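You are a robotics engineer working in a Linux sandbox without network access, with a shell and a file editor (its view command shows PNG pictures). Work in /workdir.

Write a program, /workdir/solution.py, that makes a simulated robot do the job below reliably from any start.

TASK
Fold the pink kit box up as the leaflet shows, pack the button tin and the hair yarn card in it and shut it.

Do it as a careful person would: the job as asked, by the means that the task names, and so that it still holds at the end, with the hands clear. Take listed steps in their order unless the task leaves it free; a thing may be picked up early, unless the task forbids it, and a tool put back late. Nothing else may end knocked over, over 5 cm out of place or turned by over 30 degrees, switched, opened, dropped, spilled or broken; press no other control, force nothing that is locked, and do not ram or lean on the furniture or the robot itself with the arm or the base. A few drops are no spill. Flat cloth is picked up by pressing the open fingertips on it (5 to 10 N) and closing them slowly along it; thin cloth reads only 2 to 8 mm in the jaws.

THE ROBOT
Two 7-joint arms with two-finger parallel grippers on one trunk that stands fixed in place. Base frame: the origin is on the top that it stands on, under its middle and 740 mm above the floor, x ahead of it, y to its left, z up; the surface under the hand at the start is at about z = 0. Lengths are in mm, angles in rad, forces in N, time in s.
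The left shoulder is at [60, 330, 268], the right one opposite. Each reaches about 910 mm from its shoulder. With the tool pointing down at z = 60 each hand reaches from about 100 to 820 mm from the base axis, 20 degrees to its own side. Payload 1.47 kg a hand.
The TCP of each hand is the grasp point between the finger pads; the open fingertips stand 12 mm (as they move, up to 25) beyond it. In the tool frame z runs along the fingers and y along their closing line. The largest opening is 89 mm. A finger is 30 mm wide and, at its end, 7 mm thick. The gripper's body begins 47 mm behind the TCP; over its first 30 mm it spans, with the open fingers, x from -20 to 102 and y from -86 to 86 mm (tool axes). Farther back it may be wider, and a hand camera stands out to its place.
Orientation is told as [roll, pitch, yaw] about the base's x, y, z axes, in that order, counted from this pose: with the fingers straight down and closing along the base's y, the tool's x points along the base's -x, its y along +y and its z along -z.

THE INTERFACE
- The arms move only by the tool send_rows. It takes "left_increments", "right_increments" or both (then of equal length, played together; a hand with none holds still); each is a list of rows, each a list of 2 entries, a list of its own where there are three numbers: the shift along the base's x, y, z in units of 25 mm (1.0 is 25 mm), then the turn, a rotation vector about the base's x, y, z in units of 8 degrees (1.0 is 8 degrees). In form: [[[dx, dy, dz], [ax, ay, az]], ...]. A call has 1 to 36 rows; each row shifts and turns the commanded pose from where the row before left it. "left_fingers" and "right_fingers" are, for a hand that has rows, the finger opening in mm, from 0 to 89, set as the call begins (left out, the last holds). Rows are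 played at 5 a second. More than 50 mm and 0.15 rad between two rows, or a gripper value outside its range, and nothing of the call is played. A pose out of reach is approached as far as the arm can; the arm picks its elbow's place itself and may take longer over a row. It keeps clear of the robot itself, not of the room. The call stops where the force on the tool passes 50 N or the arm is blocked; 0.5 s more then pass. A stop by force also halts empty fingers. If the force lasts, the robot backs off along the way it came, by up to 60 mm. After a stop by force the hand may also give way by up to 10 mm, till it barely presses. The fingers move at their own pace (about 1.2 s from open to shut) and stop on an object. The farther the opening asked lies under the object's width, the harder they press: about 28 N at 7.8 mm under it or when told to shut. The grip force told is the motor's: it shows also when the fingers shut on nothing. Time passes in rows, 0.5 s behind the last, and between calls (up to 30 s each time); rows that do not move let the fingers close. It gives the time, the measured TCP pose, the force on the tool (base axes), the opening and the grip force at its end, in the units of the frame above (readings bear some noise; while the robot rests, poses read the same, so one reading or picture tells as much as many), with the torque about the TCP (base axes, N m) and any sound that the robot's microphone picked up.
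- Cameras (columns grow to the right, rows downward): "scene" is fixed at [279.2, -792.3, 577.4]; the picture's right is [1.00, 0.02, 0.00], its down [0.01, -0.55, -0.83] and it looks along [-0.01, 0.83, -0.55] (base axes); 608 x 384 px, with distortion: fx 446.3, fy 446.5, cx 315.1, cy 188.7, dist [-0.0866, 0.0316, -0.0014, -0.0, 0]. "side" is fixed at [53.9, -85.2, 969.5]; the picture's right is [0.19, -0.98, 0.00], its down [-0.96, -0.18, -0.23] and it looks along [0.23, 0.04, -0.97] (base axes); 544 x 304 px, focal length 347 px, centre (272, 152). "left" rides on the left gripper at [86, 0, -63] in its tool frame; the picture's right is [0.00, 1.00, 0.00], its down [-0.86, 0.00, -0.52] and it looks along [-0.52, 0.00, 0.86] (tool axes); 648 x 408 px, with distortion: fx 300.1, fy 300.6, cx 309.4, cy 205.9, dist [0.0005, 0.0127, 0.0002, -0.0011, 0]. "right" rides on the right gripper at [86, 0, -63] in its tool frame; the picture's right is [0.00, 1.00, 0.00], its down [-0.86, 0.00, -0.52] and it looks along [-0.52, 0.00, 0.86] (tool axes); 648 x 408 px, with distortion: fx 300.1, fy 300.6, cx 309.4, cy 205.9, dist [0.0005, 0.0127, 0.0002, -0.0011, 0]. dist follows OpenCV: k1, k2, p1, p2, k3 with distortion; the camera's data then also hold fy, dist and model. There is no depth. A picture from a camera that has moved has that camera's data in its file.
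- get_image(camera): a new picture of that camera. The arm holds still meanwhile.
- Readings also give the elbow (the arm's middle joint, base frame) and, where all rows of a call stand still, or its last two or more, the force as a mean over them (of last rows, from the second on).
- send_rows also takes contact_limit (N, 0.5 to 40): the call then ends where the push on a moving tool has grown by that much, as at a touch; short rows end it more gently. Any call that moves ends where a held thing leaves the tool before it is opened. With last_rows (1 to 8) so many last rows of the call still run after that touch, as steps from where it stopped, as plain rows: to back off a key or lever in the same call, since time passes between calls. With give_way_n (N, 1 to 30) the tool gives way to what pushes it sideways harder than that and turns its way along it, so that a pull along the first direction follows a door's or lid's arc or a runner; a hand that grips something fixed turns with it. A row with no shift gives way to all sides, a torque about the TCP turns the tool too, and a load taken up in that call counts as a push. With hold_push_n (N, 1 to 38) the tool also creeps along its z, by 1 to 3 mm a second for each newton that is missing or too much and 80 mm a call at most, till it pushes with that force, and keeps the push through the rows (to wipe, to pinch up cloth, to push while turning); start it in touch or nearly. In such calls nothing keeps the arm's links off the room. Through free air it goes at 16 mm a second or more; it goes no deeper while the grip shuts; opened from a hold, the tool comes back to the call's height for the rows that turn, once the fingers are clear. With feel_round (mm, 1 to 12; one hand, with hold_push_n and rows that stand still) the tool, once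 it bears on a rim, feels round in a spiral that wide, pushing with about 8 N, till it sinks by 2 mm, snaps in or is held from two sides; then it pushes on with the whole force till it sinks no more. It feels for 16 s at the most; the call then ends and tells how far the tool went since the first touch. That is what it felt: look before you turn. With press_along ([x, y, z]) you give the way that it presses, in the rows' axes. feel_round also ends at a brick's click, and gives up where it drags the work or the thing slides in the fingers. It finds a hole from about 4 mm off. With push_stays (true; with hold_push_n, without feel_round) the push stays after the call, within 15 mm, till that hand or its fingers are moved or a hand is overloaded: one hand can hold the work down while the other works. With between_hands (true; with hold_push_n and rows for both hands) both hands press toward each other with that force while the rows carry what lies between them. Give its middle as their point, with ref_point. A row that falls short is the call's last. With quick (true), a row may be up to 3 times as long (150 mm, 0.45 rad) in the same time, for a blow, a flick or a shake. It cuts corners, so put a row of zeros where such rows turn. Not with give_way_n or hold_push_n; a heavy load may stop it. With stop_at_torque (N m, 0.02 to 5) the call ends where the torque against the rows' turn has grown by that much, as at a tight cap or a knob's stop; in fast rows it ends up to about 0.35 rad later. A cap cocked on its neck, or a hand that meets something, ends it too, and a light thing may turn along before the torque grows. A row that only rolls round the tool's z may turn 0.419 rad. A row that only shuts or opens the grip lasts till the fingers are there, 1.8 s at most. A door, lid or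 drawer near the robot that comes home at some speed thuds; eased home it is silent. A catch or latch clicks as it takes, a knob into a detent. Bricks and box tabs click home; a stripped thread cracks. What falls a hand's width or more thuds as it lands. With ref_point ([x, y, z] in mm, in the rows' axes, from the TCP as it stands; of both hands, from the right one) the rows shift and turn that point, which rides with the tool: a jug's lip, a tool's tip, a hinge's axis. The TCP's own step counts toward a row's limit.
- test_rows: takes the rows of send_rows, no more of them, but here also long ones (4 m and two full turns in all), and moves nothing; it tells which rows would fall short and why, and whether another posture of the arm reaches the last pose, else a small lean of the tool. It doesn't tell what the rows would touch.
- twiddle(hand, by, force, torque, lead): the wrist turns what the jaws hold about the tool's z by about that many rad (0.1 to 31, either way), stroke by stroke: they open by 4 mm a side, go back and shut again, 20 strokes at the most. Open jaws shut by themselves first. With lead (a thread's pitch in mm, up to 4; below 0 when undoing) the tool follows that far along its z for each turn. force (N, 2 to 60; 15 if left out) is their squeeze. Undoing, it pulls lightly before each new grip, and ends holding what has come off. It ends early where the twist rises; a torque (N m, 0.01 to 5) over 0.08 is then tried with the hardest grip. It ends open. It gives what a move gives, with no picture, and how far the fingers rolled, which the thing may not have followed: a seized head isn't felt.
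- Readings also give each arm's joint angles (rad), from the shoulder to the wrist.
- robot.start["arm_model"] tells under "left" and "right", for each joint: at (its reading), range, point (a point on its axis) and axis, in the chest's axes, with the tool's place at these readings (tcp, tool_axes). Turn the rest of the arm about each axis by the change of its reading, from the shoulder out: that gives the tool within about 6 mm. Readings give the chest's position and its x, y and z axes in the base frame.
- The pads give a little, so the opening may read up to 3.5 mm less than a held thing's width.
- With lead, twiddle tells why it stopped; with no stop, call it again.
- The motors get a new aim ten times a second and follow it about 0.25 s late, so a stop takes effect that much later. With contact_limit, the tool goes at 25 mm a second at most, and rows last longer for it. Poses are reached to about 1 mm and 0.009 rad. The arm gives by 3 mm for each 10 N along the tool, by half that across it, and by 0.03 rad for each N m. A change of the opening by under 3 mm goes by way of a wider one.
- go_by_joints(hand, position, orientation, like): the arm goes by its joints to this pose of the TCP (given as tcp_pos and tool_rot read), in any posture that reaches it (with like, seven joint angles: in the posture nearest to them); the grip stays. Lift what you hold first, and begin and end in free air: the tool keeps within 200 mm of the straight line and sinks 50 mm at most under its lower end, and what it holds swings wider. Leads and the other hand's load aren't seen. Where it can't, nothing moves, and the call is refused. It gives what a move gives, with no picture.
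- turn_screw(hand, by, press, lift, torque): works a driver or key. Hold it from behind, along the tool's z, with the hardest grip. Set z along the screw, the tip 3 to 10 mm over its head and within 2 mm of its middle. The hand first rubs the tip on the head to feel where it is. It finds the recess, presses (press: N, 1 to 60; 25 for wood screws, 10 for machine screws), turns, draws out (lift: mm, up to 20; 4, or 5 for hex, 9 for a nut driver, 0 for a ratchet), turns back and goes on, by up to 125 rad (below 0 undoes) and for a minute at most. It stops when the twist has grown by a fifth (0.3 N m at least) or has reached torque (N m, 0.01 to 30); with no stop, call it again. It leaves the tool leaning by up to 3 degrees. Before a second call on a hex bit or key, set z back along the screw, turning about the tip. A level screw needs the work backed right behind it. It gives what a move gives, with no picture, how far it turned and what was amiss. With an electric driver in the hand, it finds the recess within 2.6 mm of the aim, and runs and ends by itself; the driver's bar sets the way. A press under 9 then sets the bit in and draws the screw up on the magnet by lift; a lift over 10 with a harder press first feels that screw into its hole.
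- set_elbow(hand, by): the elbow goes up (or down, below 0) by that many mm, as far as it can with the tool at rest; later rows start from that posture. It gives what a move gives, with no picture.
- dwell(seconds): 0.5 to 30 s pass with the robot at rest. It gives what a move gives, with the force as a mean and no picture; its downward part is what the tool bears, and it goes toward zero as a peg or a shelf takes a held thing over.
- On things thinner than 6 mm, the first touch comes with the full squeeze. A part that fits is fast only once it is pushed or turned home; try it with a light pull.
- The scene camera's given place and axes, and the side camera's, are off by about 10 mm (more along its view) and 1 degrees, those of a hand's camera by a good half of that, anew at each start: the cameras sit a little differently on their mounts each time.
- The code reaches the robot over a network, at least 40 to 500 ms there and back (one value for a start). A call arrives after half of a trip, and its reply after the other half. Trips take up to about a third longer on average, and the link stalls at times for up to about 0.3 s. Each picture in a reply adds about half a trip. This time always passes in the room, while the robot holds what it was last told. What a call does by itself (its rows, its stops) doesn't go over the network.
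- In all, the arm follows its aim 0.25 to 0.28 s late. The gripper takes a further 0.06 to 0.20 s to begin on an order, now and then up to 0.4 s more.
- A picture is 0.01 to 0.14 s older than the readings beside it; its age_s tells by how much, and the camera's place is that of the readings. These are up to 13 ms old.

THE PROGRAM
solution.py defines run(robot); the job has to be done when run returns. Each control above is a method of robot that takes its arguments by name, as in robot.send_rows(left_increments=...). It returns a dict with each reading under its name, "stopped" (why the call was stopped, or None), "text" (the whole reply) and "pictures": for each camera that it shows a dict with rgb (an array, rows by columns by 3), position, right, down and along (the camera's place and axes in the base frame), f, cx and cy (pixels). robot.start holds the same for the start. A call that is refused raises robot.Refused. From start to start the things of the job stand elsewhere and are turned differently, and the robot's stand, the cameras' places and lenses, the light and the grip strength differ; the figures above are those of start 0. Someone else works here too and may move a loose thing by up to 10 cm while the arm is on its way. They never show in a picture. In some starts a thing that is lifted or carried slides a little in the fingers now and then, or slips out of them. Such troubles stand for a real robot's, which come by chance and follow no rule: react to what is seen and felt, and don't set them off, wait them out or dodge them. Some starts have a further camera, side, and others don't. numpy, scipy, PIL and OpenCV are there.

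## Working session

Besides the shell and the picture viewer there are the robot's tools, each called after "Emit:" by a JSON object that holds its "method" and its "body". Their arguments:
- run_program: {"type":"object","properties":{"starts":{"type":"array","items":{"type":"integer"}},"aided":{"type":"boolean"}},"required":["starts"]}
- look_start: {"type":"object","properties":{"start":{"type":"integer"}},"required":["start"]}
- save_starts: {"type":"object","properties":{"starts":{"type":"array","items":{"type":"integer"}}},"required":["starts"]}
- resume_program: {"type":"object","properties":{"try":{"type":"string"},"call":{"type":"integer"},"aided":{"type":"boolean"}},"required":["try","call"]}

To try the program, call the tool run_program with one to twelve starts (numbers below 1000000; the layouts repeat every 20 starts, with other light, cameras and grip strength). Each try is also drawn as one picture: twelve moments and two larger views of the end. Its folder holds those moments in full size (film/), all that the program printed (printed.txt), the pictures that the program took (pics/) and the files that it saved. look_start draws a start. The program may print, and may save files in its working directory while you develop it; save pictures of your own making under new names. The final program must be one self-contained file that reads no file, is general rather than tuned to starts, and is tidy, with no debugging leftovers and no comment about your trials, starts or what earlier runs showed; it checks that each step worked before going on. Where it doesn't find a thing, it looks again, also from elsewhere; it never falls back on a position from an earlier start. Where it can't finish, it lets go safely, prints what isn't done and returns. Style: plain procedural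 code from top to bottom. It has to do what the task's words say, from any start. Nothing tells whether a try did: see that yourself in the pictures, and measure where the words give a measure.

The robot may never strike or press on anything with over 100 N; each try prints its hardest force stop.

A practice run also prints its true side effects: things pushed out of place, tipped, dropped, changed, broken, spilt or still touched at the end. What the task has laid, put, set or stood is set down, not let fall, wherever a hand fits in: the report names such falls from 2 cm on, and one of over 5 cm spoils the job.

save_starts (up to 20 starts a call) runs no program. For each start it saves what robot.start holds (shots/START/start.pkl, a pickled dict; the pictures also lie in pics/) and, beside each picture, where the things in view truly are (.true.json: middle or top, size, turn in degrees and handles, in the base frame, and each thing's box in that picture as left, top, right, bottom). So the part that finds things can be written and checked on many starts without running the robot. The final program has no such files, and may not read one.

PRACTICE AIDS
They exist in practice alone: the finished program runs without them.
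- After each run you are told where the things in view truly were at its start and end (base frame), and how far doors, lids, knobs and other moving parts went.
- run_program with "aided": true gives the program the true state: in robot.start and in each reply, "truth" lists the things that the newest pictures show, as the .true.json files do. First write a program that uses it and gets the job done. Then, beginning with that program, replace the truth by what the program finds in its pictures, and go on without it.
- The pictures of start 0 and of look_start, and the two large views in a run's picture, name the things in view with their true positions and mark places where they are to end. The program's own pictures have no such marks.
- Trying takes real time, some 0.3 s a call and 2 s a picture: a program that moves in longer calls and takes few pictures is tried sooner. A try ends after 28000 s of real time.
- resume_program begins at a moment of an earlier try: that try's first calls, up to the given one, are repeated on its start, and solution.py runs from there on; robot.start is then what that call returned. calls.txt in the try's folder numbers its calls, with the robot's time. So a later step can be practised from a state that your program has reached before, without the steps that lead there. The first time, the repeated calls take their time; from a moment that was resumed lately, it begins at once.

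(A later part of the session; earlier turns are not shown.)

```bash
cd /workdir; cat dev/lib.py dev/look.py
```

```text
"""Folds the pink kit box from its flat blank, packs the button tin and the hair yarn card, and shuts the lid.

Lengths are in mm and angles in degrees. The box frame has its origin under the middle of the base panel, +Y towards
the front wall, -Y towards the lid and +X towards the far side. A place of the box is (x, y, yaw) in the base frame.
A pose of a hand is (x, y, z, yaw, lean towards x, lean towards y) in the base frame.
"""
from contextlib import suppress
from itertools import product

import cv2
import numpy as np
from scipy.ndimage import map_coordinates
from scipy.spatial.transform import Rotation

HANDS = ("left", "right")
DOWN = np.diag([-1.0, 1.0, -1.0])
UP = np.array([0.0, 0.0, 1.0])
ORIGIN = np.zeros(3)
MID_YAW = {"left": 145.0, "right": -145.0}
HOME = {"left": (480, 240, 265), "right": (500, -400, 320)}
EASY_JOINTS = {"left": (0.2, 0, 0, 2.1, 0, 1.1), "right": (-0.15, 0, 0, 2.1, 0, 1.1)}  # the first six, at home with the elbow up
SHOULDER = {"left": (60, 330), "right": (60, -330)}
HEEL, TOE = (-15, 0), (15, 0)  # the ends of the fingertips' edge, away from the hand's camera and towards it

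S = {}  # what is known: the last reply, the hands' aims, the camera mounts, the box's place and its folds


class Setback(Exception):
    """An attempt has failed and may be made again."""


class Stuck(Exception):
    """A step cannot be finished."""


# ---------------------------------------------------------------- Frames and readings

def vec(*values):
    return np.array(values, float)


def turn(rotvec):
    return Rotation.from_rotvec(np.radians(rotvec)).as_matrix()


def rz(angle):
    return turn([0, 0, angle])


def to_base(point, box=None):
    box = S["box"] if box is None else box
    return np.asarray(point, float) @ rz(box[2]).T + vec(box[0], box[1], 0)


def to_box(point, box=None):
    box = S["box"] if box is None else box
    return (np.asarray(point, float) - vec(box[0], box[1], 0)) @ rz(box[2])


def axes(pose):
    return turn([-pose[5], pose[4], 0]) @ rz(pose[3]) @ DOWN


def within_wrist(yaw, hand):
    return (yaw - MID_YAW[hand] + 180) % 360 - 180 + MID_YAW[hand]


def measured(hand):
    R = Rotation.from_euler("xyz", S["last"][hand + "_tool_rot"]).as_matrix()
    side = np.hypot(R[0, 2], R[1, 2])
    lean = R[:2, 2] / max(side, 1e-9) * np.degrees(np.arctan2(side, R[2, 2]))
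    flat = turn([lean[1], -lean[0], 0]) @ R
    return vec(*S["last"][hand + "_tcp_pos"], within_wrist(np.degrees(np.arctan2(flat[1, 0], flat[0, 0])), hand), *lean)


def other(hand):
    return HANDS[hand == "left"]


def width(hand):
    return S["last"][hand + "_grip_width"]


def tip_length(opening):
    """How far the fingertips stand beyond the TCP; they swing on links."""
    return np.sqrt(55.0 ** 2 - (opening / 2 - 9.0) ** 2) - 29.9


def tip(hand, offset=(0, 0)):
    """Where the fingertips are, in the box frame."""
    pose = measured(hand)
    return to_box(pose[:3] + axes(pose) @ vec(*offset, tip_length(width(hand))))


def force(hand):
    """The force on a hand, in the box frame."""
    return np.array(S["last"].get(hand + "_mean force", S["last"][hand + "_wrist_force"])) @ rz(S["box"][2])


def heading(direction, hand):
    """The yaw, in the box frame, that puts a hand's camera on the given side of its fingers."""
    return within_wrist(np.degrees(np.arctan2(-direction[1], -direction[0])) + S["box"][2], hand) - S["box"][2]


def at(point, yaw=0, lean=(0, 0), opening=0, offset=(0, 0), box=None):
    """The pose that puts the fingertips, or a point offset from them in the tool's x and y, at a point of the box frame."""
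    box = S["box"] if box is None else box
    pose = vec(0, 0, 0, yaw + box[2], *(rz(box[2])[:2, :2] @ lean))
    pose[:3] = to_base(point, box) - axes(pose) @ vec(*offset, tip_length(opening))
    return pose


def shifted(pose, shift):
    return pose + vec(*(rz(S["box"][2]) @ shift), 0, 0, 0)


def polar(hinge, radius, angle, behind=0.0):
    """(Y, z) of a point on or behind a panel that is folded up by an angle from lying towards -Y."""
    a = np.radians(angle)
    return hinge[0] - radius * np.cos(a) - behind * np.sin(a), hinge[1] + radius * np.sin(a) - behind * np.cos(a)


# ---------------------------------------------------------------- Moving

def move(hand, path, step=40, swing=8, rest=0, opening=None, may_stop=False, **options):
    """Plays straight legs through the poses, on from the hand's last aim. Tells whether it came to the end."""
    poses = [S["aim"][hand]]
    for goal in path if isinstance(path, list) else [path]:
        leg = goal - poses[-1]
        rows = max(1, int(np.ceil(max(np.linalg.norm(leg[:3]) / step, (abs(leg[3]) + np.hypot(*leg[4:])) / swing))))
        poses += list(np.linspace(poses[-1], goal, rows + 1)[1:])
    poses += poses[-1:] * rest
    if opening is not None:
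        options[hand + "_fingers"] = float(opening)
    for first in range(0, len(poses) - 1, 36):
        part = poses[first:first + 37]
        options[hand + "_increments"] = [
            [((b - a)[:3] / 25).tolist(), (np.degrees(Rotation.from_matrix(axes(b) @ axes(a).T).as_rotvec()) / 8).tolist()]
            for a, b in zip(part, part[1:])]
        reply = S["last"] = S["robot"].send_rows(**options)
        S["aim"][hand] = part[-1]
        if reply["stopped"] or "short by" in reply["text"]:
            S["aim"][hand] = measured(hand)
            if not may_stop:
                raise Setback(f"the {hand} hand was stopped: {reply['stopped'] or 'out of reach'}")
            return False
    return True


def go(hand, path, **options):
    """A move that is counted from the measured pose."""
    S["aim"][hand] = measured(hand)
    return move(hand, path, **options)


def nudge(hand, shift, step=4, rest=2, **options):
    return move(hand, shifted(S["aim"][hand], shift), step=step, rest=rest, **options)


def grip(hand, opening):
    move(hand, S["aim"][hand], opening=opening, may_stop=True)


def press(hand, newtons):
    """Sinks in small steps till the fingertips bear on what is under them."""
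    for _ in range(14):
        lack = newtons - force(hand)[2]
        if lack < 0.15 * newtons:
            return
        nudge(hand, -UP * np.clip(lack * 0.22, 0.8, 3.0))
    raise Setback("nothing is felt under the fingers")


def lower(hand, pose):
    """Comes down to a pose that should be free, and stops at a touch."""
    go(hand, pose, step=5, contact_limit=8)


def rise(hand, height):
    pose = measured(hand)
    if tip(hand)[2] < height - 3:
        go(hand, shifted(pose, UP * (height - tip(hand)[2])), step=25, may_stop=True)


def go_home(hand, yaw=None):
    """Up and out to the hand's own side of the table, where it has room to turn and to bring its elbow up."""
    pose, way = measured(hand), np.sign(MID_YAW[hand])
    up = pose + vec(0, 0, max(0.0, 150 - pose[2]), 0, 0, 0)
    home, turned = (vec(*HOME[hand], way * np.clip(way * a, 35, 280), 0, 0) for a in (pose[3], pose[3] if yaw is None else yaw))
    arrived = np.linalg.norm(turned - pose) < 12 or go(hand, [up, home, turned], may_stop=True)
    easy = vec(*EASY_JOINTS[hand], EASY_JOINTS[hand][0] + np.radians(abs(turned[3]) - 180))
    amiss = abs(S["last"][hand + "_joint angles"] - easy)
    if (not arrived or amiss[2] > 0.5 or amiss[6] > 1.5) and measured(hand)[2] > 120:
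        orientation = [0.0, 0.0, float(np.radians((turned[3] + 180) % 360 - 180))]
        with suppress(S["robot"].Refused):
            S["last"] = S["robot"].go_by_joints(hand=hand, position=list(HOME[hand]), orientation=orientation, like=easy.tolist())


def hover(hand, pose, height=110, opening=0):
    """Comes to rest over a pose, with the fingertips at about the given height."""
    if abs(pose[3] - measured(hand)[3]) > 65:
        go_home(hand, pose[3])
    start, over = measured(hand), pose.copy()
    over[2] = height + 24
    start[2] = max(start[2], over[2])
    go(hand, [start, over], rest=2, opening=opening)


# ---------------------------------------------------------------- Seeing the tin and the yarn card

TIN, YARN = "button tin", "hair yarn card"
# How each looks: its tint, the height of what is seen, the ranges of its length and breadth, how well it fills them.
LOOKS = {TIN: ("grey", 19, (40, 60), (38, 56), 0.72), YARN: ("orange", 11, (50, 90), (16, 62), 0.75)}
CELL = 2
TABLE = np.moveaxis(np.mgrid[130:701:CELL, -440:321:CELL], 0, -1).astype(float)


def plan(view, image, height):
    """A map of a view, laid out on a level plane over the table."""
    return sample(image, project(view, np.dstack([TABLE, np.full(TABLE.shape[:2], height)])))


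def spot(name, view, near):
    """The place (x, y, yaw of the long side) of the tin or the yarn card in a view, or None."""
    tint, height, lengths, breadths, least_fill = LOOKS[name]
    mask = cv2.morphologyEx((plan(view, view[tint], height) > 0.5).astype(np.uint8), cv2.MORPH_OPEN, np.ones((5, 5)))
    count, labels = cv2.connectedComponents(mask)
    places = []
    for k in range(1, count):
        points = TABLE[labels == k]
        middle, (length, breadth), yaw = cv2.minAreaRect(points.astype(np.float32))
        if length < breadth:
            length, breadth, yaw = breadth, length, yaw + 90
        sized = lengths[0] < length < lengths[1] and breadths[0] < breadth < breadths[1]
        if sized and len(points) * CELL ** 2 > least_fill * length * breadth:
            places.append(vec(*middle, yaw * (name == YARN)))
    return min(places, key=lambda place: np.linalg.norm(place[:2] - near[:2]), default=None)


# ---------------------------------------------------------------- Looking

def picture(hand):
    return tinted({**S["robot"].get_image(camera=hand)["pictures"][hand], "hand": hand})


def look_down(x, y, height=190, aslant=False):
    """A picture with a point of the table near its middle: from straight above, or aslant if asked or far out."""
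    pose = at((0, y, height), 0, (0 if aslant else np.interp(x, (330, 430), (31, 0)), 0), box=ORIGIN)
    camera, along = pose[:3] + axes(pose) @ (86, 0, -63), axes(pose) @ (-0.38, 0, 0.92)
    pose[0] = max(250, pose[0] + x - camera[0] + along[0] * camera[2] / along[2])
    arm = (pose[:3] - axes(pose) @ (0, 0, 150))[:2] - SHOULDER["left"]
    pose[:2] -= arm * max(0, 1 - 610 / np.linalg.norm(arm))
    with suppress(Setback):
        hover("left", pose, height)
    return picture("left")


def sure(seen, least=0.75):
    return seen["agree"] > least and seen["doubt"] < 1.0 and seen["points"] > 40


def calibrate():
    """Finds the blank, and from views of it all round how each hand's camera really sits on its mount."""
    go_home("left")
    for half_turn in (0, 180, 0):
        go_home("right")
        views = [look_down(240, 20, 230), look_down(240, -150, 230)]
        box = search(views, vec(270, -70, half_turn), 204, 90)
        middle = np.clip(to_base((0, -50, 0), box), (290, -100, 135), (330, 0, 135))
        for hand, yaws in (("left", (0, 90, 180, 270)), ("right", (-35, -100, -190, -280))):
            for yaw in yaws:
                go(hand, at(middle + rz(yaw) @ (-50, 0, 0), yaw, box=ORIGIN), rest=2)
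                views.append(picture(hand))
            go_home(hand)
        S["mount"] = {hand: np.zeros(6) for hand in HANDS}
        seen = fit(views, box, {}, calibrate=True, spans=(24, 16, 10, 5, 3, 3))
        if sure(seen) and all(fit([view], seen["box"], {}, spans=(3,))["agree"] > 0.6 for view in views):
            S["box"] = seen["box"]
            return
    raise Stuck("the blank is not found")


def inspect(*loose, over=(0, -30), aslant=False):
    """Looks down on the box and measures its place and the given creases; looks from elsewhere if it has to."""
    go_home("right")
    views = []
    for shift, height, least in (((0, 0), 190, 0.75), ((40, -70), 250, 0.75), ((40, 90), 250, 0.7), ((90, 0), 250, 0.65), ((0, 0), 220, 0.6)):
        views.append(look_down(*(to_base((*over, 0))[:2] + shift), height, aslant=aslant))
        box = S["box"]
        for _ in range(2):
            fits = [fit(views[-1:], box, folds, loose) for folds in likely_folds(views[-1], box, loose)]
            seen = max(fits, key=lambda f: f["agree"] * f["points"])
            if sure(seen, least):
                S.update(box=seen["box"], folds=seen["folds"], view=views[-1])
                return
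            box = search(views[-2:], S["box"], 132, 45)
    raise Stuck("the box is not seen as it should be")


def confirm(hand):
    """Checks from close by, with the hand that is about to touch it, that the box is still in its place."""
    seen = fit([picture(hand)], S["box"], S["folds"], spans=(12, 6, 3, 3))
    if seen["agree"] < 0.6 or np.linalg.norm(seen["box"] - S["box"]) > 12:
        raise Setback("the box is not where it was seen")
    if sure(seen):
        S["box"] = seen["box"]


def find(name):
    """Looks for the tin or the yarn card, first where it was last seen."""
    go_home("right")
    last = S["things"].get(name)
    for x, y in ([] if last is None else [last[:2]]) + [(480, 40), (480, -150), (480, 170), (330, -100), (330, 100), (400, -280)]:
        place = spot(name, look_down(x, y, 230), vec(x, y))
        if place is not None:
            S["things"][name] = place
            return place
    raise Stuck(f"the {name} is not found")
```

```bash
cd /workdir; cat dev/see.py; cat mk.sh last.sh ed.py
```

```text
# ---------------------------------------------------------------- Seeing the box

def mirrored(points):
    return [(-x, y) for x, y in points[::-1]]


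def both(points):
    return points + mirrored(points)


# The blank lying flat: for each panel its parent, a point of its crease, the way out from the crease, its outline.
PANELS = {
    "base": (None, (0, 0), (0, 1), both([(76.6, -76.7), (76.6, 76.7)])),
    "front wall": ("base", (0, 76.7), (0, 1), both([(78, 76.7), (78, 123.6)])),
    "wall top": ("front wall", (0, 123.6), (0, 1), both([(74.5, 123.6), (74.5, 130.5)])),
    "inner wall": ("wall top", (0, 130.5), (0, 1), both([(74.3, 130.5), (71, 174.5), (61, 174.5), (58, 177), (27.5, 177), (25, 174.5)])),
    "back wall": ("base", (0, -76.7), (0, -1), both([(76.5, -123.7), (76.5, -76.7)])),
    "lid": ("back wall", (0, -123.7), (0, -1), both([(71.9, -266.7), (71.9, -123.7)])),
    "flap": ("lid", (0, -266.7), (0, -1), both([(55, -304.5), (66, -266.7)])),
}
for end, sign, flip in (("far", 1, list), ("near", -1, mirrored)):
    PANELS[end + " side"] = ("base", (76.6 * sign, 0), (sign, 0), flip([(76.6, -73.3), (124, -73.3), (124, 73.3), (76.6, 73.3)]))
    PANELS[end + " front ear"] = (end + " side", (0, 73.3), (0, 1), flip([(81, 73.3), (122.2, 73.3), (122.2, 113), (112.6, 132), (81, 132)]))
    PANELS[end + " back ear"] = (end + " side", (0, -73.3), (0, -1), flip([(79.5, -127.2), (112.5, -127.2), (121.7, -108), (121.7, -73.3), (79.5, -73.3)]))
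    PANELS[end + " wing"] = ("lid", (71.9 * sign, 0), (sign, 0), flip([(71.9, -259), (110.5, -244), (110.5, -172), (103.5, -158), (96.5, -146.5), (85.5, -135.5), (78.5, -131.5), (71.9, -130)]))
CARD = 3.0


def placed(box, folds):
    """Rotation and shift that take each panel from the flat blank to its place in the base frame."""
    frames = {None: (rz(box[2]), vec(box[0], box[1], 0))}
    for name, (parent, crease, out, _) in PANELS.items():
        R, t = frames[parent]
        if folds.get(name):
            bend, crease = turn(np.cross((*out, 0), UP) * folds[name]), vec(*crease, CARD / 2)
            R, t = R @ bend, t + R @ (crease - bend @ crease)
        frames[name] = R, t
    return frames


def eye(view, mounts=None):
    """Place and axes of a view's camera, with the error of its mount taken out."""
    mount = (mounts or S["mount"])[view["hand"]]
    R = np.array([view["right"], view["down"], view["along"]], float)
    return view["position"] + mount[:3] @ R, turn(mount[3:]) @ R


def project(view, points, mounts=None):
    place, R = eye(view, mounts)
    p = (points - place) @ R.T
    x, y = (np.clip(p[..., k] / np.maximum(p[..., 2], 5), -2, 2) for k in (0, 1))
    k1, k2, p1, p2, k3 = view.get("dist", np.zeros(5))
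    r = np.minimum(x * x + y * y, 2.2)
    gain = 1 + r * (k1 + r * (k2 + r * k3))
    u = x * gain + 2 * p1 * x * y + p2 * (r + 2 * x * x)
    v = y * gain + 2 * p2 * x * y + p1 * (r + 2 * y * y)
    return np.stack([view["f"] * u + view["cx"], view.get("fy", view["f"]) * v + view["cy"]], -1)


def sample(image, pixels):
    """Values of an image at pixels, and 0 outside it."""
    flat = pixels.reshape(-1, 2)
    return map_coordinates(image, [flat[:, 1], flat[:, 0]], order=1, cval=0).reshape(pixels.shape[:-1])


def tinted(view):
    """Adds maps of how pink, how orange and how grey each pixel is, and of bare table, judged against the wood."""
    smooth = cv2.GaussianBlur(view["rgb"].astype(np.float32), (0, 0), 0.8)
    logs = np.log(smooth + 3)
    tint = logs[..., [0, 2]] - logs[..., 1:2]
    wood = vec(0.22, -0.36)
    for _ in range(4):
        alike = (abs(tint - wood) < (0.1, 0.14)).all(-1)
        wood = np.median(tint[alike], 0) if alike.sum() > 500 else wood
    red, blue = np.moveaxis(tint - wood, -1, 0)
    rosy, blue = 2.74 * red + 1.52 * blue, blue / 0.35
    free = smooth.max(-1) > 0.36 * np.percentile(smooth.max(-1), 70)  # the black fingers fill the picture's lower part
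    free[:int(view["cy"]) + 15] = True
    view["pink"] = (np.clip(np.minimum(rosy, blue), 0, 1) * free).astype(np.float32)
    view["wood"] = ((abs(blue) < 0.38) & (rosy < 0.8) & (rosy > -0.4) & free).astype(np.float32)
    view["not pink"] = free - view["pink"]
    view["orange"] = ((blue < -0.9) & (red > 0.25)).astype(np.float32)
    view["grey"] = ((blue > 0.4) & (rosy < 0.45) & free).astype(np.float32)
    return view


def faces(view, box, folds):
    """For each panel: its name, the corners of its face towards the camera on the flat blank, and its frame."""
    frames, camera = placed(box, folds), eye(view)[0]
    for name, (_, _, _, corners) in PANELS.items():
        R, t = frames[name]
        yield name, np.array([(*c, CARD * ((camera - t) @ R[:, 2] > CARD / 2)) for c in corners]), R, t


def cover(view, box, folds):
    """The pixels of a view that the card would cover."""
    mask = np.zeros(view["pink"].shape, np.uint8)
    for _, corners, R, t in faces(view, box, folds):
        ring = np.linspace(corners, np.roll(corners, -1, 0), 5, axis=1).reshape(-1, 3)
        cv2.fillPoly(mask, [np.round(project(view, ring @ R.T + t)).astype(np.int32)], 1)
    return mask.astype(np.float32)


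def outline(view, box, folds):
    """Points along the card's silhouette: their panels, their places on the flat blank, pixels and outward normals."""
    names, points, spots = [], [], []
    for name, corners, R, t in faces(view, box, folds):
        for a, b in zip(corners, np.roll(corners, -1, 0)):
            length = np.linalg.norm(b - a)
            along = (b - a) / length
            row = a + along * np.arange(4 + (length - 8) % 4 / 2, length - 3.9, 4)[:, None]
            names += [name] * len(row)
            points.append(row)
            spots.append((row[:, None] + np.array([ORIGIN, along, (along[1], -along[0], 0)])) @ R.T + t)
    pixels, ahead, outside = np.moveaxis(project(view, np.concatenate(spots)), 1, 0)
    normals = (ahead - pixels)[:, ::-1] * (1, -1)
    normals *= np.sign(((outside - pixels) * normals).sum(1))[:, None] / (np.linalg.norm(normals, axis=1)[:, None] + 1e-9)
    mask = cover(view, box, folds)
    keep = (sample(mask, pixels - 3 * normals) > 0.9) & (sample(np.ones_like(mask), pixels + 8 * normals) > 0)
    for away in (2.5, 5, 8, 12):
        keep &= sample(mask, pixels + away * normals) < 0.1
    return np.array(names)[keep], np.concatenate(points)[keep], pixels[keep], normals[keep]


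def match(view, box, folds, span):
    """Looks across the silhouette, within a span of pixels, for where pink gives way to the table."""
    names, points, pixels, normals = outline(view, box, folds)
    steps = np.arange(-span - 8, span + 8.1, 0.5)
    across = pixels[:, None] + normals[:, None] * steps[:, None]
    pink, wood = sample(view["pink"], across), sample(view["wood"], across)
    k = np.arange(16, len(steps) - 16)
    crossing = (pink[:, k] >= 0.5) & (pink[:, k + 1] < 0.5) & (pink[:, k - 5] > 0.7) & (wood[:, k + 8] + wood[:, k + 14] > 0.9)
    best = k[np.where(crossing, abs(steps[k]), 1e3).argmin(1)]
    rows, found = np.arange(len(best)), crossing.any(1)
    before, after = pink[rows, best], pink[rows, best + 1]
    edge = pixels + normals * (steps[best] + 0.5 * (before - 0.5) / np.maximum(before - after, 1e-3))[:, None]
    middle = len(steps) // 2
    wrong = ~found & ((wood[:, middle - 8] > 0.5) | (pink[:, middle + 10] > 0.7))
    return names[found], points[found], edge[found], normals[found], wrong.sum()


def fit(views, box, folds, loose=(), calibrate=False, spans=(20, 10, 5, 3, 3)):
    """Fits the box's place, the loose creases and, to calibrate, the camera mounts to the silhouettes."""
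    hands = sorted({v["hand"] for v in views}) if calibrate else []
    x = np.concatenate([box, [0], [folds.get(n, 0) for n in loose], *[S["mount"][h] for h in hands]])
    spread = np.concatenate([[200, 200, 60, 0.5], [30] * len(loose), *[[6, 6, 6, 0.7, 0.7, 0.7]] * len(hands)])
    prior = x * (np.arange(len(x)) < 4 + len(loose))

    def unpack(x):
        mounts = {**S["mount"], **dict(zip(hands, x[4 + len(loose):].reshape(-1, 6)))}
        return x[:3], {**folds, **dict(zip(loose, x[4:]))}, mounts

    def misfit(x):
        box, folds, mounts = unpack(x)
        frames, gaps = placed(box, folds), []
        for view, (names, points, edge, normals, _) in zip(views, matches):
            R, t = (np.array([frames[n][k] for n in names]).reshape(-1, *shape) for k, shape in enumerate(((3, 3), (3,))))
            gaps.append(((edge - project(view, np.einsum("nij,nj->ni", R, points) + t, mounts)) * normals).sum(1) - x[3])
        return np.concatenate(gaps)

    for span in spans:
        box, bent, S["mount"] = unpack(x)
        matches = [match(view, box, bent, span) for view in views]
        gaps = misfit(x)
        J = np.array([(gaps - misfit(x + 0.01 * e)) / 0.01 for e in np.eye(len(x))]).T
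        step = np.zeros(len(x))
        for _ in range(6):
            weight = 1 / (1 + ((gaps - J @ step) / (0.25 * span)) ** 2) ** 2
            normal = (J.T * weight) @ J + np.diag(spread ** -2.0)
            step = np.linalg.solve(normal, (J.T * weight) @ gaps + (prior - x) / spread ** 2)
        x = x + step
        x[4:4 + len(loose)] = np.clip(x[4:4 + len(loose)], -4, 93)  # a panel rests between flat and square
    box, bent, S["mount"] = unpack(x)
    good = (abs(misfit(x)) < 1.8).sum()
    doubt = np.sqrt(np.diag(np.linalg.inv(normal)))
    return {"box": box, "folds": bent, "agree": good / max(1, len(gaps) + sum(m[4] for m in matches)), "points": good,
            "doubt": max(doubt[0], doubt[1], 2 * doubt[2]), "fold doubt": dict(zip(loose, doubt[4:])), "bias": x[3], "rms": np.median(abs(misfit(x))) if good else 9}


def search(views, around, distance, angle):
    """The place of the box, near a given one, at which the card best covers the pink of the views."""
    cell, level = 6, 20
    low = vec(around[0] - distance - 420, around[1] - distance - 420, 0)
    side = 2 * (distance + 420) // cell + 1
    room = np.moveaxis(np.mgrid[:side, :side, :11], 0, -1) * (cell, cell, level) + low
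    votes = sum(sample(cv2.GaussianBlur(v["pink"] - v["wood"], (0, 0), 3), project(v, room)) for v in views)
    frames, inside, plan = placed(ORIGIN, S["folds"]), [], np.zeros((81, 81), np.uint8)
    for name, (_, _, _, corners) in PANELS.items():
        R, t = frames[name]
        corners = np.array([(*c, CARD) for c in corners]) @ R.T + t
        inside += [corners.mean(0) + k * (corners - corners.mean(0)) for k in (0.4, 0.8)]
        cv2.fillPoly(plan, [np.round(corners[:, 1::-1] / 10 + 40).astype(np.int32)], 1)
    gap = cv2.distanceTransform(1 - plan, cv2.DIST_L2, 3)
    outside = np.argwhere(((gap > 2) & (gap < 3.5))[..., None]) * 10 - (400, 400, 0)
    shifts = np.mgrid[-distance:distance + 1:2 * cell, -distance:distance + 1:2 * cell, :1].reshape(3, -1).T + (*around[:2], 0)
    best = []
    for yaw in around[2] + np.arange(-angle, angle + 1, 5):
        score = 0
        for sign, points in ((1, np.concatenate(inside)), (-1, outside)):
            index = np.round((shifts[:, None] + points @ rz(yaw).T - low) / (cell, cell, level)).astype(int)
            score = score + sign * votes[index[..., 0], index[..., 1], index[..., 2].clip(0, 10)].mean(1)
        best.append((score.max(), *shifts[score.argmax(), :2], yaw))
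    return vec(*max(best)[1:])


def likely_folds(view, box, loose):
    """The folds as they are expected and, if others cover the pink of a view better, the best of those."""
    def score(folds):
        return (cover(view, box, folds) * (view["pink"] - view["not pink"])).sum()

    trials = [{**S["folds"], **dict(zip(loose, angles))} for angles in product(range(0, 101, 10), repeat=len(loose))]
    best = max(trials, key=score)
    return [S["folds"], best] if score(best) > score(S["folds"]) + 150 else [S["folds"]]


def ear_angle(view, name):
    """The angle at which the cut top edge of an ear shows, as a line that is not pink."""
    sx, sy = np.sign(PANELS[name][3][0])
    strips = np.array([[(sx * 122, sy * y, CARD / 2 + aside) for y in range(84, 109)] for aside in (-4.5, 0, 4.5)])
    angles, scores = np.arange(-30, 131), []
    for angle in angles:
        R, t = placed(S["box"], {**S["folds"], name: angle})[name]
        one, edge, another = sample(np.maximum(view["pink"], view["wood"]), project(view, strips @ R.T + t)).mean(1)
        scores.append(min(one, another) - edge)
    return float(angles[np.argmax(scores)]) if max(scores) > 0.2 else None
#!/bin/bash
# mk.sh [run stage] : dev build (optionally resuming at a stage); env STOP=n ; mk.sh final : clean build
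cd /workdir
cat dev/lib.py dev/see.py dev/look.py dev/job.py > solution.py
if [ "$1" != final ]; then
  cat dev/dbg.py >> solution.py
  [ -n "$STOP" ] && echo "STOP_AFTER = $STOP" >> solution.py
  [ -n "$2" ] && python3 -c "
import pickle,glob
b=open(glob.glob('runs/$1*/stage$2.pkl')[0],'rb').read();open('solution.py','a').write('RESUME = %r\n'%b);print('resume at call',pickle.loads(b)[1])"
  [ -n "$EXTRA" ] && cat $EXTRA >> solution.py
fi
python3 -m py_compile solution.py
#!/bin/bash
# last.sh [runprefix] : summary lines of logs
p=${1:-$(ls /workdir/runs | tail -1 | cut -c1-3)}
for d in /workdir/runs/$p*; do echo "== $(basename $d)"; grep -E "${PAT:-STAGE|FIT|SPOT|PRINT|STOP|NEAR|POSTURE|heard|Error}" $d/log.txt | cut -c1-${W:-190}; done
def sub(p, *pairs):
    p='/workdir/dev/'+p+'.py'
    s=open(p).read()
    for a,b in pairs:
        assert s.count(a)==1,(p,a,s.count(a))
        s=s.replace(a,b)
    open(p,'w').write(s)
def fun(p, name, new):
    """replace a top-level function"""
    import re
    p='/workdir/dev/'+p+'.py'
    s=open(p).read()
    m=re.search(r'^def '+name+r'\(.*?(?=^\S|\Z)', s[s.index('def '+name+'('):].replace('def '+name+'(','def '+name+'(',1), re.S|re.M) if False else None
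    i=s.index('\ndef '+name+'(')+1
    m=re.search(r'\n\n\n(?=\S)',s[i:])
    j=i+m.start() if m else len(s.rstrip('\n'))
    s=s[:i]+new.strip('\n')+s[j:]
    open(p,'w').write(s)
```

```bash
cd /workdir; cat dev/dbg.py; for d in runs/052*; do echo $d; grep STOP $d/log.txt | head -4 | cut -c1-260; done
```

```text
# ======================================================== development only
import builtins, pickle, json, time, traceback
_log = open("log.txt", "w")
KNOWN = ("time", "chest", "joint angles", "elbow", "_tcp_pos", "_tool_rot", "_wrist_force", "_moment", "_grip_width", "_finger_force", "allow a turn", "mean force", "truth", "still pressing", "stopped", "picture")
D = {"calls": 0, "T": {}, "angles": {}, "pics": 0, "seen": set()}
NAMES = {"left side": "far side", "right side": "near side", "lid flap": "flap", "left lid wing": "far wing", "right lid wing": "near wing",
         "left front ear": "far front ear", "right front ear": "near front ear", "left back ear": "far back ear", "right back ear": "near back ear"}


def log(*a):
    builtins.print(*a, file=_log, flush=True)


def print(*a):
    builtins.print(*a); log("PRINT", *a)


def fm(v):
    return " ".join(f"{x:.1f}" for x in v)


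def short(n):
    return "".join(w[0] for w in n.split()) if " " in n else n


def true_state(T):
    """Box place and folds from the truth."""
    folds = {NAMES.get(n[13:], n[13:]): t["now"] for n, t in T.items() if "now" in t and n.startswith("pink")}
    b = T.get("pink kit box")
    if not b:
        return None, folds
    box = vec(*b["centre"][:2], b["yaw"] % 360 - 180)
    MID = {"far side": (100.4, 0), "near side": (-100.4, 0), "back wall": (0, -100.4), "lid": (0, -195.3), "flap": (0, -285.6), "front wall": (0, 100.4)}
    A, B = [(0, 0)], [b["centre"][:2]]
    fr = placed(ORIGIN, {**D["angles"], **folds})
    for n, t in T.items():
        k = NAMES.get(n[13:], n[13:])
        if k in MID and n.startswith("pink"):
            A.append((fr[k][0] @ (*MID[k], 1.5) + fr[k][1])[:2]); B.append(t["centre"][:2])
    if len(A) > 2:
        A, B = np.array(A, float), np.array(B, float)
        a, c = A - A.mean(0), B - B.mean(0)
        yaw = np.degrees(np.arctan2((a[:, 0] * c[:, 1] - a[:, 1] * c[:, 0]).sum(), (a * c).sum()))
        yaw = np.clip(yaw, box[2] - 0.5, box[2] + 0.5)
        box = vec(*(B.mean(0) - rz(yaw)[:2, :2] @ A.mean(0)), yaw)
    return box, folds


class Counted:
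    def __init__(self, robot):
        self.robot, self.start, self.Refused = robot, robot.start, robot.Refused

    def __getattr__(self, name):
        def call(**k):
            D["calls"] += 1
            r = getattr(self.robot, name)(**k)
            if "truth" in r:
                T = D["T"] = {t["name"]: t for t in r["truth"]}
                D["box"], f = true_state(T)
                D["new"] = {**D.get("new", {}), **{n: a for n, a in f.items() if abs(a - D["angles"].get(n, 0)) > 0.7}}
                D["angles"].update({n: a for n, a in f.items() if n in D["new"]})
                D["exact"] = {**D.get("exact", {}), **f}
            if name == "get_image":
                v = {a: (b.tolist() if hasattr(b, "tolist") else b) for a, b in r["pictures"][k["camera"]].items() if a != "rgb"}
                v.update(hand=k["camera"], stack=[f.name for f in traceback.extract_stack()[-7:-1] if not f.name.startswith("_")], mount={h: m.tolist() for h, m in S["mount"].items()}, sbox=S["box"].tolist(), sfolds=S["folds"],
                         tbox=None if D.get("box") is None else D["box"].tolist(), tfolds=D.get("exact", {}), things={n: [*D["T"][n]["centre"], D["T"][n]["yaw"]] for n in (TIN, YARN) if n in D["T"]})
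                cv2.imwrite(f"v{D['calls']:04d}.png", r["pictures"][k["camera"]]["rgb"][:, :, ::-1]); json.dump(v, open(f"v{D['calls']:04d}.json", "w"))
            else:
                S["last"] = r
                say([h for h in HANDS if h + "_increments" in k or k.get("hand") == h], name)
            return r
        return call


def changes():
    out = " ".join(f"{short(n)}={a}" for n, a in D.get("new", {}).items()); D["new"] = {}
    return out


def say(hands, name):
    r = S["last"]
    st = [f.name for f in traceback.extract_stack() if not f.name.startswith(("_", "<")) and f.name not in ("call", "say", "move", "go", "run", "attempt")]
    out = f"[{D['calls']}] {'/'.join(st[-2:])}"
    for h in hands:
        out += f" | {h[0]} {fm(tip(h))} F {fm(force(h))}" + (f" w{width(h)} g{r[h + '_finger_force']}" if width(h) > 0.5 else "")
        q = r[h + "_joint angles"]
        if st[-1] in ("go_home", "hover"):
            out += f" j {fm(q[:3])}"
        if np.hypot(q[1], q[5]) < 0.45 or q[3] > 2.9 or r[h + "_elbow"][2] < 430:
            out += f" POSTURE {fm(q)} z{r[h + '_elbow'][2]:.0f}"
    extra = [l for l in r["text"].splitlines() if not any(k in l.split(":")[0] for k in KNOWN)]
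    extra = [e for e in extra if e not in D.setdefault("seen", set())]
    D["seen"] |= {e for e in extra if "so far" in e}
    log(out, "STOP " + r["stopped"][:90] if r["stopped"] else "", [e[:160] for e in extra] or "", changes())


def spheres(pose, w):
    t = tip_length(w)
    L = []
    for s in (-1, 1):
        for x in (-7, 7):
            L += [(x, s * (w / 2 + 1), t - 8, 8), (x, s * (w / 2 + 3), t - 22, 9), (x, s * (w / 2 + 12), -20, 10)]
        L += [(0, s * (w * 0.35 + 28), -38, 13), (0, s * (w * 0.2 + 36), -52, 14), (0, s * 28, -68, 22), (0, s * 16, -95, 30), (-40, s * 8, -95, 22), (-40, s * 8, -115, 22)]
    L += [(0, 0, -68, 22), (0, 0, -125, 40), (0, 0, -160, 42), (0, 0, -200, 45), (0, 0, -245, 50), (88, 0, -68, 21), (65, 0, -92, 10), (45, 0, -112, 10)]
    L = np.array(L, float)
    return pose[:3] + L[:, :3] @ axes(pose).T, L[:, 3], L[:, :3]



def watch(hand, poses, opening):
    worst = {}
    o = HANDS[hand == "left"]
    b, rb, pb = spheres(measured(o), width(o))
    lf = D.setdefault("leaflets", {})
    lf.update({n: t["centre"][:2] for n, t in D["T"].items() if n == "kit box leaflet"})
    for i, pose in enumerate(poses):
        def note(k, d, part):
            j = np.unravel_index(d.argmin(), d.shape)
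            if d[j] < worst.get(k, (6,))[0]:
                worst[k] = (round(d[j]), f"{i}/{len(poses)}", [np.round(p[q]).astype(int).tolist() for p, q in zip(part, j)])
        c, r, p = spheres(pose, max(width(hand), opening or 0))
        note("hands", np.linalg.norm(c[:, None] - b[None], axis=2) - r[:, None] - rb[None], (p, pb))
        note("mast", np.hypot(c[:, 0], c[:, 1]) - r - np.where(c[:, 2] - r < 125, 68, 30), (p,))
        note("bases", np.hypot(c[:, 0] - 60, abs(c[:, 1]) - 330) - r - 62 + 1e3 * (c[:, 2] > 380), (p,))
        note("table", c[:, 2] - r - 15 + 1e3 * (p[:, 2] > -30), (p,))
        for name, at_ in lf.items():
            q = (c - vec(*at_, 0)) @ rz(-9)
            d = (-97 - q[:, 0]) * 0.89 + q[:, 2] * 0.455 - r
            e = c - vec(*at_, 0) - (-222, -320, 0)
            note("beadleaf", np.linalg.norm(np.maximum(np.stack([-e[:, 0], e[:, 1] - (265 - e[:, 2]).clip(0) * 0.5, e[:, 2] - 265], 1), 0), axis=1) - r - 10, (p,))
            note("leaflet", np.maximum(np.maximum(d, abs(q[:, 1]) - 210 - r), q[:, 2] - 265 - r), (p,))
    if worst:
        log("  NEAR", hand, worst)


_move0 = move


def move(hand, path, **k):
    P = [S["aim"][hand]] + (path if isinstance(path, list) else [path])
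    watch(hand, [q for a, b in zip(P, P[1:]) for q in np.linspace(a, b, 2 + int(np.linalg.norm(b - a) / 12))], k.get("opening"))
    return _move0(hand, path, **k)


_fit0 = fit


def fit(views, box, folds, loose=(), **k):
    r = _fit0(views, box, folds, loose, **k)
    if len(views) > 1 or k.get("spans") != (3,):
        t = D.get("box")
        err = "" if t is None else "err " + fm([*((r["box"] - t) * (1, 1, 0) @ rz(t[2]))[:2], r["box"][2] - t[2]])
        log(f"  FIT [{D['calls']}] {traceback.extract_stack()[-2].name} {views[0]['hand'][0]} {fm(r['box'])} {err} ag {r['agree']:.2f} n{r['points']} d{r['doubt']:.2f}",
            *[f"{short(n)} {r['folds'][n]:.1f}({D.get('exact', {}).get(n)})+-{r['fold doubt'][n]:.1f}" for n in loose], "|", changes())
    return r


_spot0 = spot


def spot(name, view, near):
    r = _spot0(name, view, near)
    t = D["T"].get(name)
    log(f"  SPOT [{D['calls']}] {name}", None if r is None else fm(r), t and (t["centre"], t["yaw"], t["tilt"]))
    return r


_ear0 = ear_angle


def ear_angle(view, name):
    r = _ear0(view, name)
    log(f"  FIT ear {name} {r} ({D.get('exact', {}).get(name)})")
    return r


_begin0 = begin
RESUME = None
STOP_AFTER = 99


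def begin(robot):
    _begin0(Counted(robot))
    if RESUME:
        k, calls, state, dd = pickle.loads(RESUME)
        S.update(state); D.update(dd); D["calls"] = calls; D["skip"] = k
        S.setdefault("locked", k > 4)
        if k > 1:
            inspect()


def _staged(k, step):
    def _run():
        if k < D.get("skip", 0) or k > STOP_AFTER:
            return
        log(f"STAGE {k} {step.__name__} at call {D['calls']} t={S['last']['time']} real {time.time() - D.setdefault('t0', time.time()):.0f} clock {time.strftime('%H:%M:%S')}")
        open(f"stage{k}.pkl", "wb").write(pickle.dumps((k, D["calls"], {n: S[n] for n in ("box", "folds", "things", "mount", "locked")}, {n: D[n] for n in ("angles", "exact", "leaflets") if n in D})))
        try:
            step()
        except (Setback, Stuck):
            raise
        except Exception:
            log(traceback.format_exc()); raise
    return _run


STEPS = tuple((w, _staged(k, s)) for k, (w, s) in enumerate(STEPS))
runs/052_start17
[47] put_aside/set_down | l 230.6 234.6 6.2 F 0.6 -0.1 1.2 w39.7 g27.6 STOP stopped in row 8 (left hand): the force on the tool changed by as much as was asked; the c  
[66] put_aside/set_down | l 327.1 254.3 6.5 F -0.2 0.1 0.4 w48.3 g27.0 STOP stopped in row 8 (left hand): the force on the tool changed by as much as was asked; the c  
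[77] hold/bear_down | l -55.2 -2.8 3.7 F 0.1 0.9 1.4 STOP stopped in row 4 (left hand): the force on the tool changed by as much as was asked; the c  
[110] fold_upright/bend_over | r 63.2 0.3 27.0 F 1.3 -0.8 2.5 STOP stopped in row 4 (right hand): the force on the tool changed by as much as was asked; the   fs=136.7 fbe=-5.9 ffe=-5.9
runs/052_start19
[47] put_aside/set_down | l 279.7 129.6 4.7 F -0.4 -0.1 0.8 w40.1 g27.3 STOP stopped in row 9 (left hand): the force on the tool changed by as much as was asked; the c  
[66] put_aside/set_down | l 187.7 168.8 5.1 F -0.2 -0.4 0.8 w47.9 g27.4 POSTURE -0.1 0.1 0.5 2.6 -0.1 0.4 -2.6 z553 STOP stopped in row 9 (left hand): the force on the tool changed by as much as was asked; the c  
[78] hold/bear_down | l -55.7 2.0 3.8 F -0.5 0.0 1.3 POSTURE 0.6 0.2 0.6 2.5 -0.3 0.4 2.9 z545 STOP stopped in row 4 (left hand): the force on the tool changed by as much as was asked; the c  
[143] hold/bear_down | r 40.0 1.3 6.5 F -0.0 0.1 1.8 STOP stopped in row 4 (right hand): the force on the tool changed by as much as was asked; the   
runs/052_start21
[47] put_aside/set_down | r 255.5 170.1 5.0 F 0.4 -0.6 1.2 w40.0 g27.0 STOP stopped in row 8 (right hand): the force on the tool changed by as much as was asked; the   
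[67] put_aside/set_down | l 358.6 180.1 5.7 F 0.7 -0.0 0.4 w48.5 g27.6 STOP stopped in row 8 (left hand): the force on the tool changed by as much as was asked; the c  
[78] hold/bear_down | l -58.0 -1.1 3.6 F -1.0 0.0 0.3 STOP stopped in row 4 (left hand): the force on the tool changed by as much as was asked; the c  
[144] hold/bear_down | r 40.3 2.0 6.6 F 0.0 -1.1 1.4 STOP stopped in row 4 (right hand): the force on the tool changed by as much as was asked; the   
runs/052_start22
[47] put_aside/set_down | r 224.9 136.3 4.9 F 0.7 0.7 1.0 w40.0 g27.8 STOP stopped in row 8 (right hand): the force on the tool changed by as much as was asked; the   
[61] hold/bear_down | l -55.0 -0.8 3.6 F 0.7 -0.1 0.7 STOP stopped in row 4 (left hand): the force on the tool changed by as much as was asked; the c  
[126] hold/bear_down | r 41.4 0.1 6.7 F 1.0 -0.1 2.0 STOP stopped in row 3 (right hand): the force on the tool changed by as much as was asked; the   
[160] fold_upright/bend_over | l -61.9 -0.5 27.0 F -3.6 1.5 2.8 STOP stopped in row 4 (left hand): the force on the tool changed by as much as was asked; the c  ns=138.3 nbe=-8.9 nfe=-8.9
runs/052_start23
[51] put_aside/set_down | l 135.5 320.6 5.6 F -0.4 -0.4 1.4 w39.9 g27.1 STOP stopped in row 8 (left hand): the force on the tool changed by as much as was asked; the c  
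[70] put_aside/set_down | l 213.0 384.8 4.5 F 0.6 0.0 0.0 w47.8 g27.6 STOP stopped in row 9 (left hand): the force on the tool changed by as much as was asked; the c  
[80] hold/bear_down | l -54.9 1.2 3.9 F -0.4 0.5 1.0 POSTURE 0.6 0.1 0.8 2.6 -0.2 0.4 2.1 z553 STOP stopped in row 4 (left hand): the force on the tool changed by as much as was asked; the c  
[113] fold_upright/bend_over | r 62.1 0.1 26.2 F 4.4 -1.6 2.5 STOP stopped in row 4 (right hand): the force on the tool changed by as much as was asked; the   fs=138.6 ffe=-9.5 fbe=-9.5
runs/052_start24
[47] put_aside/set_down | r 85.4 336.4 5.3 F 0.7 0.4 -0.4 w40.1 g26.6 STOP stopped in row 9 (right hand): the force on the tool changed by as much as was asked; the   
[67] put_aside/set_down | l 106.5 238.7 4.6 F -0.2 0.6 0.2 w48.1 g26.9 STOP stopped in row 9 (left hand): the force on the tool changed by as much as was asked; the c  
[77] hold/bear_down | l -54.5 -0.3 4.0 F -1.6 -0.6 0.7 STOP stopped in row 4 (left hand): the force on the tool changed by as much as was asked; the c  
[139] hold/bear_down | r 40.2 -0.1 6.4 F -0.8 -0.2 2.8 STOP stopped in row 4 (right hand): the force on the tool changed by as much as was asked; the   
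runs/052_start26
[45] put_aside/set_down | l 97.1 266.7 4.1 F -0.4 0.3 0.8 w40.3 g27.2 STOP stopped in row 8 (left hand): the force on the tool changed by as much as was asked; the c  
[64] put_aside/set_down | l 163.2 337.6 5.1 F 0.1 -0.2 0.5 w47.5 g27.4 STOP stopped in row 8 (left hand): the force on the tool changed by as much as was asked; the c  
[74] hold/bear_down | l -54.6 0.8 3.7 F -0.0 1.2 0.6 POSTURE 0.1 -0.2 1.0 2.9 0.5 0.4 1.1 z562 STOP stopped in row 4 (left hand): the force on the tool changed by as much as was asked; the c  
[107] fold_upright/bend_over | r 61.7 0.6 26.1 F 10.7 -5.5 11.7 STOP stopped in row 5 (right hand): the force on the tool changed by as much as was asked; the   fs=138.4 ffe=-9.1 fbe=-9.1
runs/052_start29
[46] put_aside/set_down | l 130.3 237.4 5.0 F 0.5 1.0 1.3 w40.1 g23.8 STOP stopped in row 8 (left hand): the force on the tool changed by as much as was asked; the c  
[65] put_aside/set_down | l 210.1 295.8 5.8 F -0.2 0.2 1.1 w48.3 g23.5 STOP stopped in row 9 (left hand): the force on the tool changed by as much as was asked; the c  
[76] hold/bear_down | l -55.3 0.0 3.7 F -0.4 0.3 0.2 POSTURE 0.5 0.1 0.4 2.6 -0.0 0.4 1.7 z555 STOP stopped in row 4 (left hand): the force on the tool changed by as much as was asked; the c  
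[140] hold/bear_down | r 41.1 -0.7 6.5 F 0.2 0.6 1.5 STOP stopped in row 3 (right hand): the force on the tool changed by as much as was asked; the   
runs/052_start30
[45] put_aside/set_down | l 308.9 176.7 3.1 F 0.6 0.9 0.8 w40.1 g26.7 STOP stopped in row 8 (left hand): the force on the tool changed by as much as was asked; the c  
[78] put_aside/set_down | l 407.4 171.2 3.0 F -0.3 -0.6 0.6 w48.3 g27.6 STOP stopped in row 8 (left hand): the force on the tool changed by as much as was asked; the c  
[89] hold/bear_down | l -52.6 -2.3 3.9 F -0.6 0.5 0.4 STOP stopped in row 3 (left hand): the force on the tool changed by as much as was asked; the c  
[153] hold/bear_down | r 41.1 0.7 6.4 F -0.3 -0.5 1.6 STOP stopped in row 4 (right hand): the force on the tool changed by as much as was asked; the   
runs/052_start34
[46] put_aside/set_down | l 83.5 341.1 4.8 F 0.3 0.4 0.2 w39.7 g27.6 STOP stopped in row 8 (left hand): the force on the tool changed by as much as was asked; the c  
[59] hold/bear_down | l -55.2 -0.2 3.9 F 0.1 0.1 0.3 STOP stopped in row 4 (left hand): the force on the tool changed by as much as was asked; the c  
[121] hold/bear_down | r 40.0 0.4 6.6 F 0.2 -0.1 1.1 STOP stopped in row 4 (right hand): the force on the tool changed by as much as was asked; the   
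[174] hold/bear_down | r 0.2 -55.8 7.9 F 0.3 0.2 1.7 STOP stopped in row 3 (right hand): the force on the tool changed by as much as was asked; the   
runs/052_start38
[46] put_aside/set_down | l 314.6 148.4 4.8 F 0.6 -0.2 1.3 w39.9 g19.3 STOP stopped in row 8 (left hand): the force on the tool changed by as much as was asked; the c  
[65] put_aside/set_down | l 219.2 181.7 6.1 F -1.2 0.4 0.1 w48.4 g19.3 POSTURE -0.4 0.1 0.8 2.6 -0.2 0.4 -2.5 z556 STOP stopped in row 8 (left hand): the force on the tool changed by as much as was asked; the c  
[77] hold/bear_down | l -53.4 0.6 3.7 F 0.2 -0.2 1.6 POSTURE 0.6 0.2 0.7 2.6 -0.3 0.4 3.0 z548 STOP stopped in row 4 (left hand): the force on the tool changed by as much as was asked; the c  
[140] hold/bear_down | r 40.3 -0.4 6.5 F -0.3 0.1 1.1 STOP stopped in row 4 (right hand): the force on the tool changed by as much as was asked; the   
runs/052_start7
[47] put_aside/set_down | r 229.0 268.3 4.3 F 0.2 0.1 0.5 w39.9 g27.2 POSTURE 0.5 0.9 0.3 1.3 -0.3 1.0 -2.3 z405 STOP stopped in row 9 (right hand): the force on the tool changed by as much as was asked; the   
[61] hold/bear_down | l -53.7 0.3 3.9 F -0.6 0.2 0.8 STOP stopped in row 4 (left hand): the force on the tool changed by as much as was asked; the c  
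[125] hold/bear_down | r 40.2 -0.4 6.6 F -0.6 -0.1 2.2 STOP stopped in row 4 (right hand): the force on the tool changed by as much as was asked; the   
[161] fold_upright/bend_over | l -61.9 -0.5 26.6 F -10.7 6.9 12.2 STOP stopped in row 5 (left hand): the force on the tool changed by as much as was asked; the c  ns=138.2 nbe=-8.6 nfe=-8.6
```

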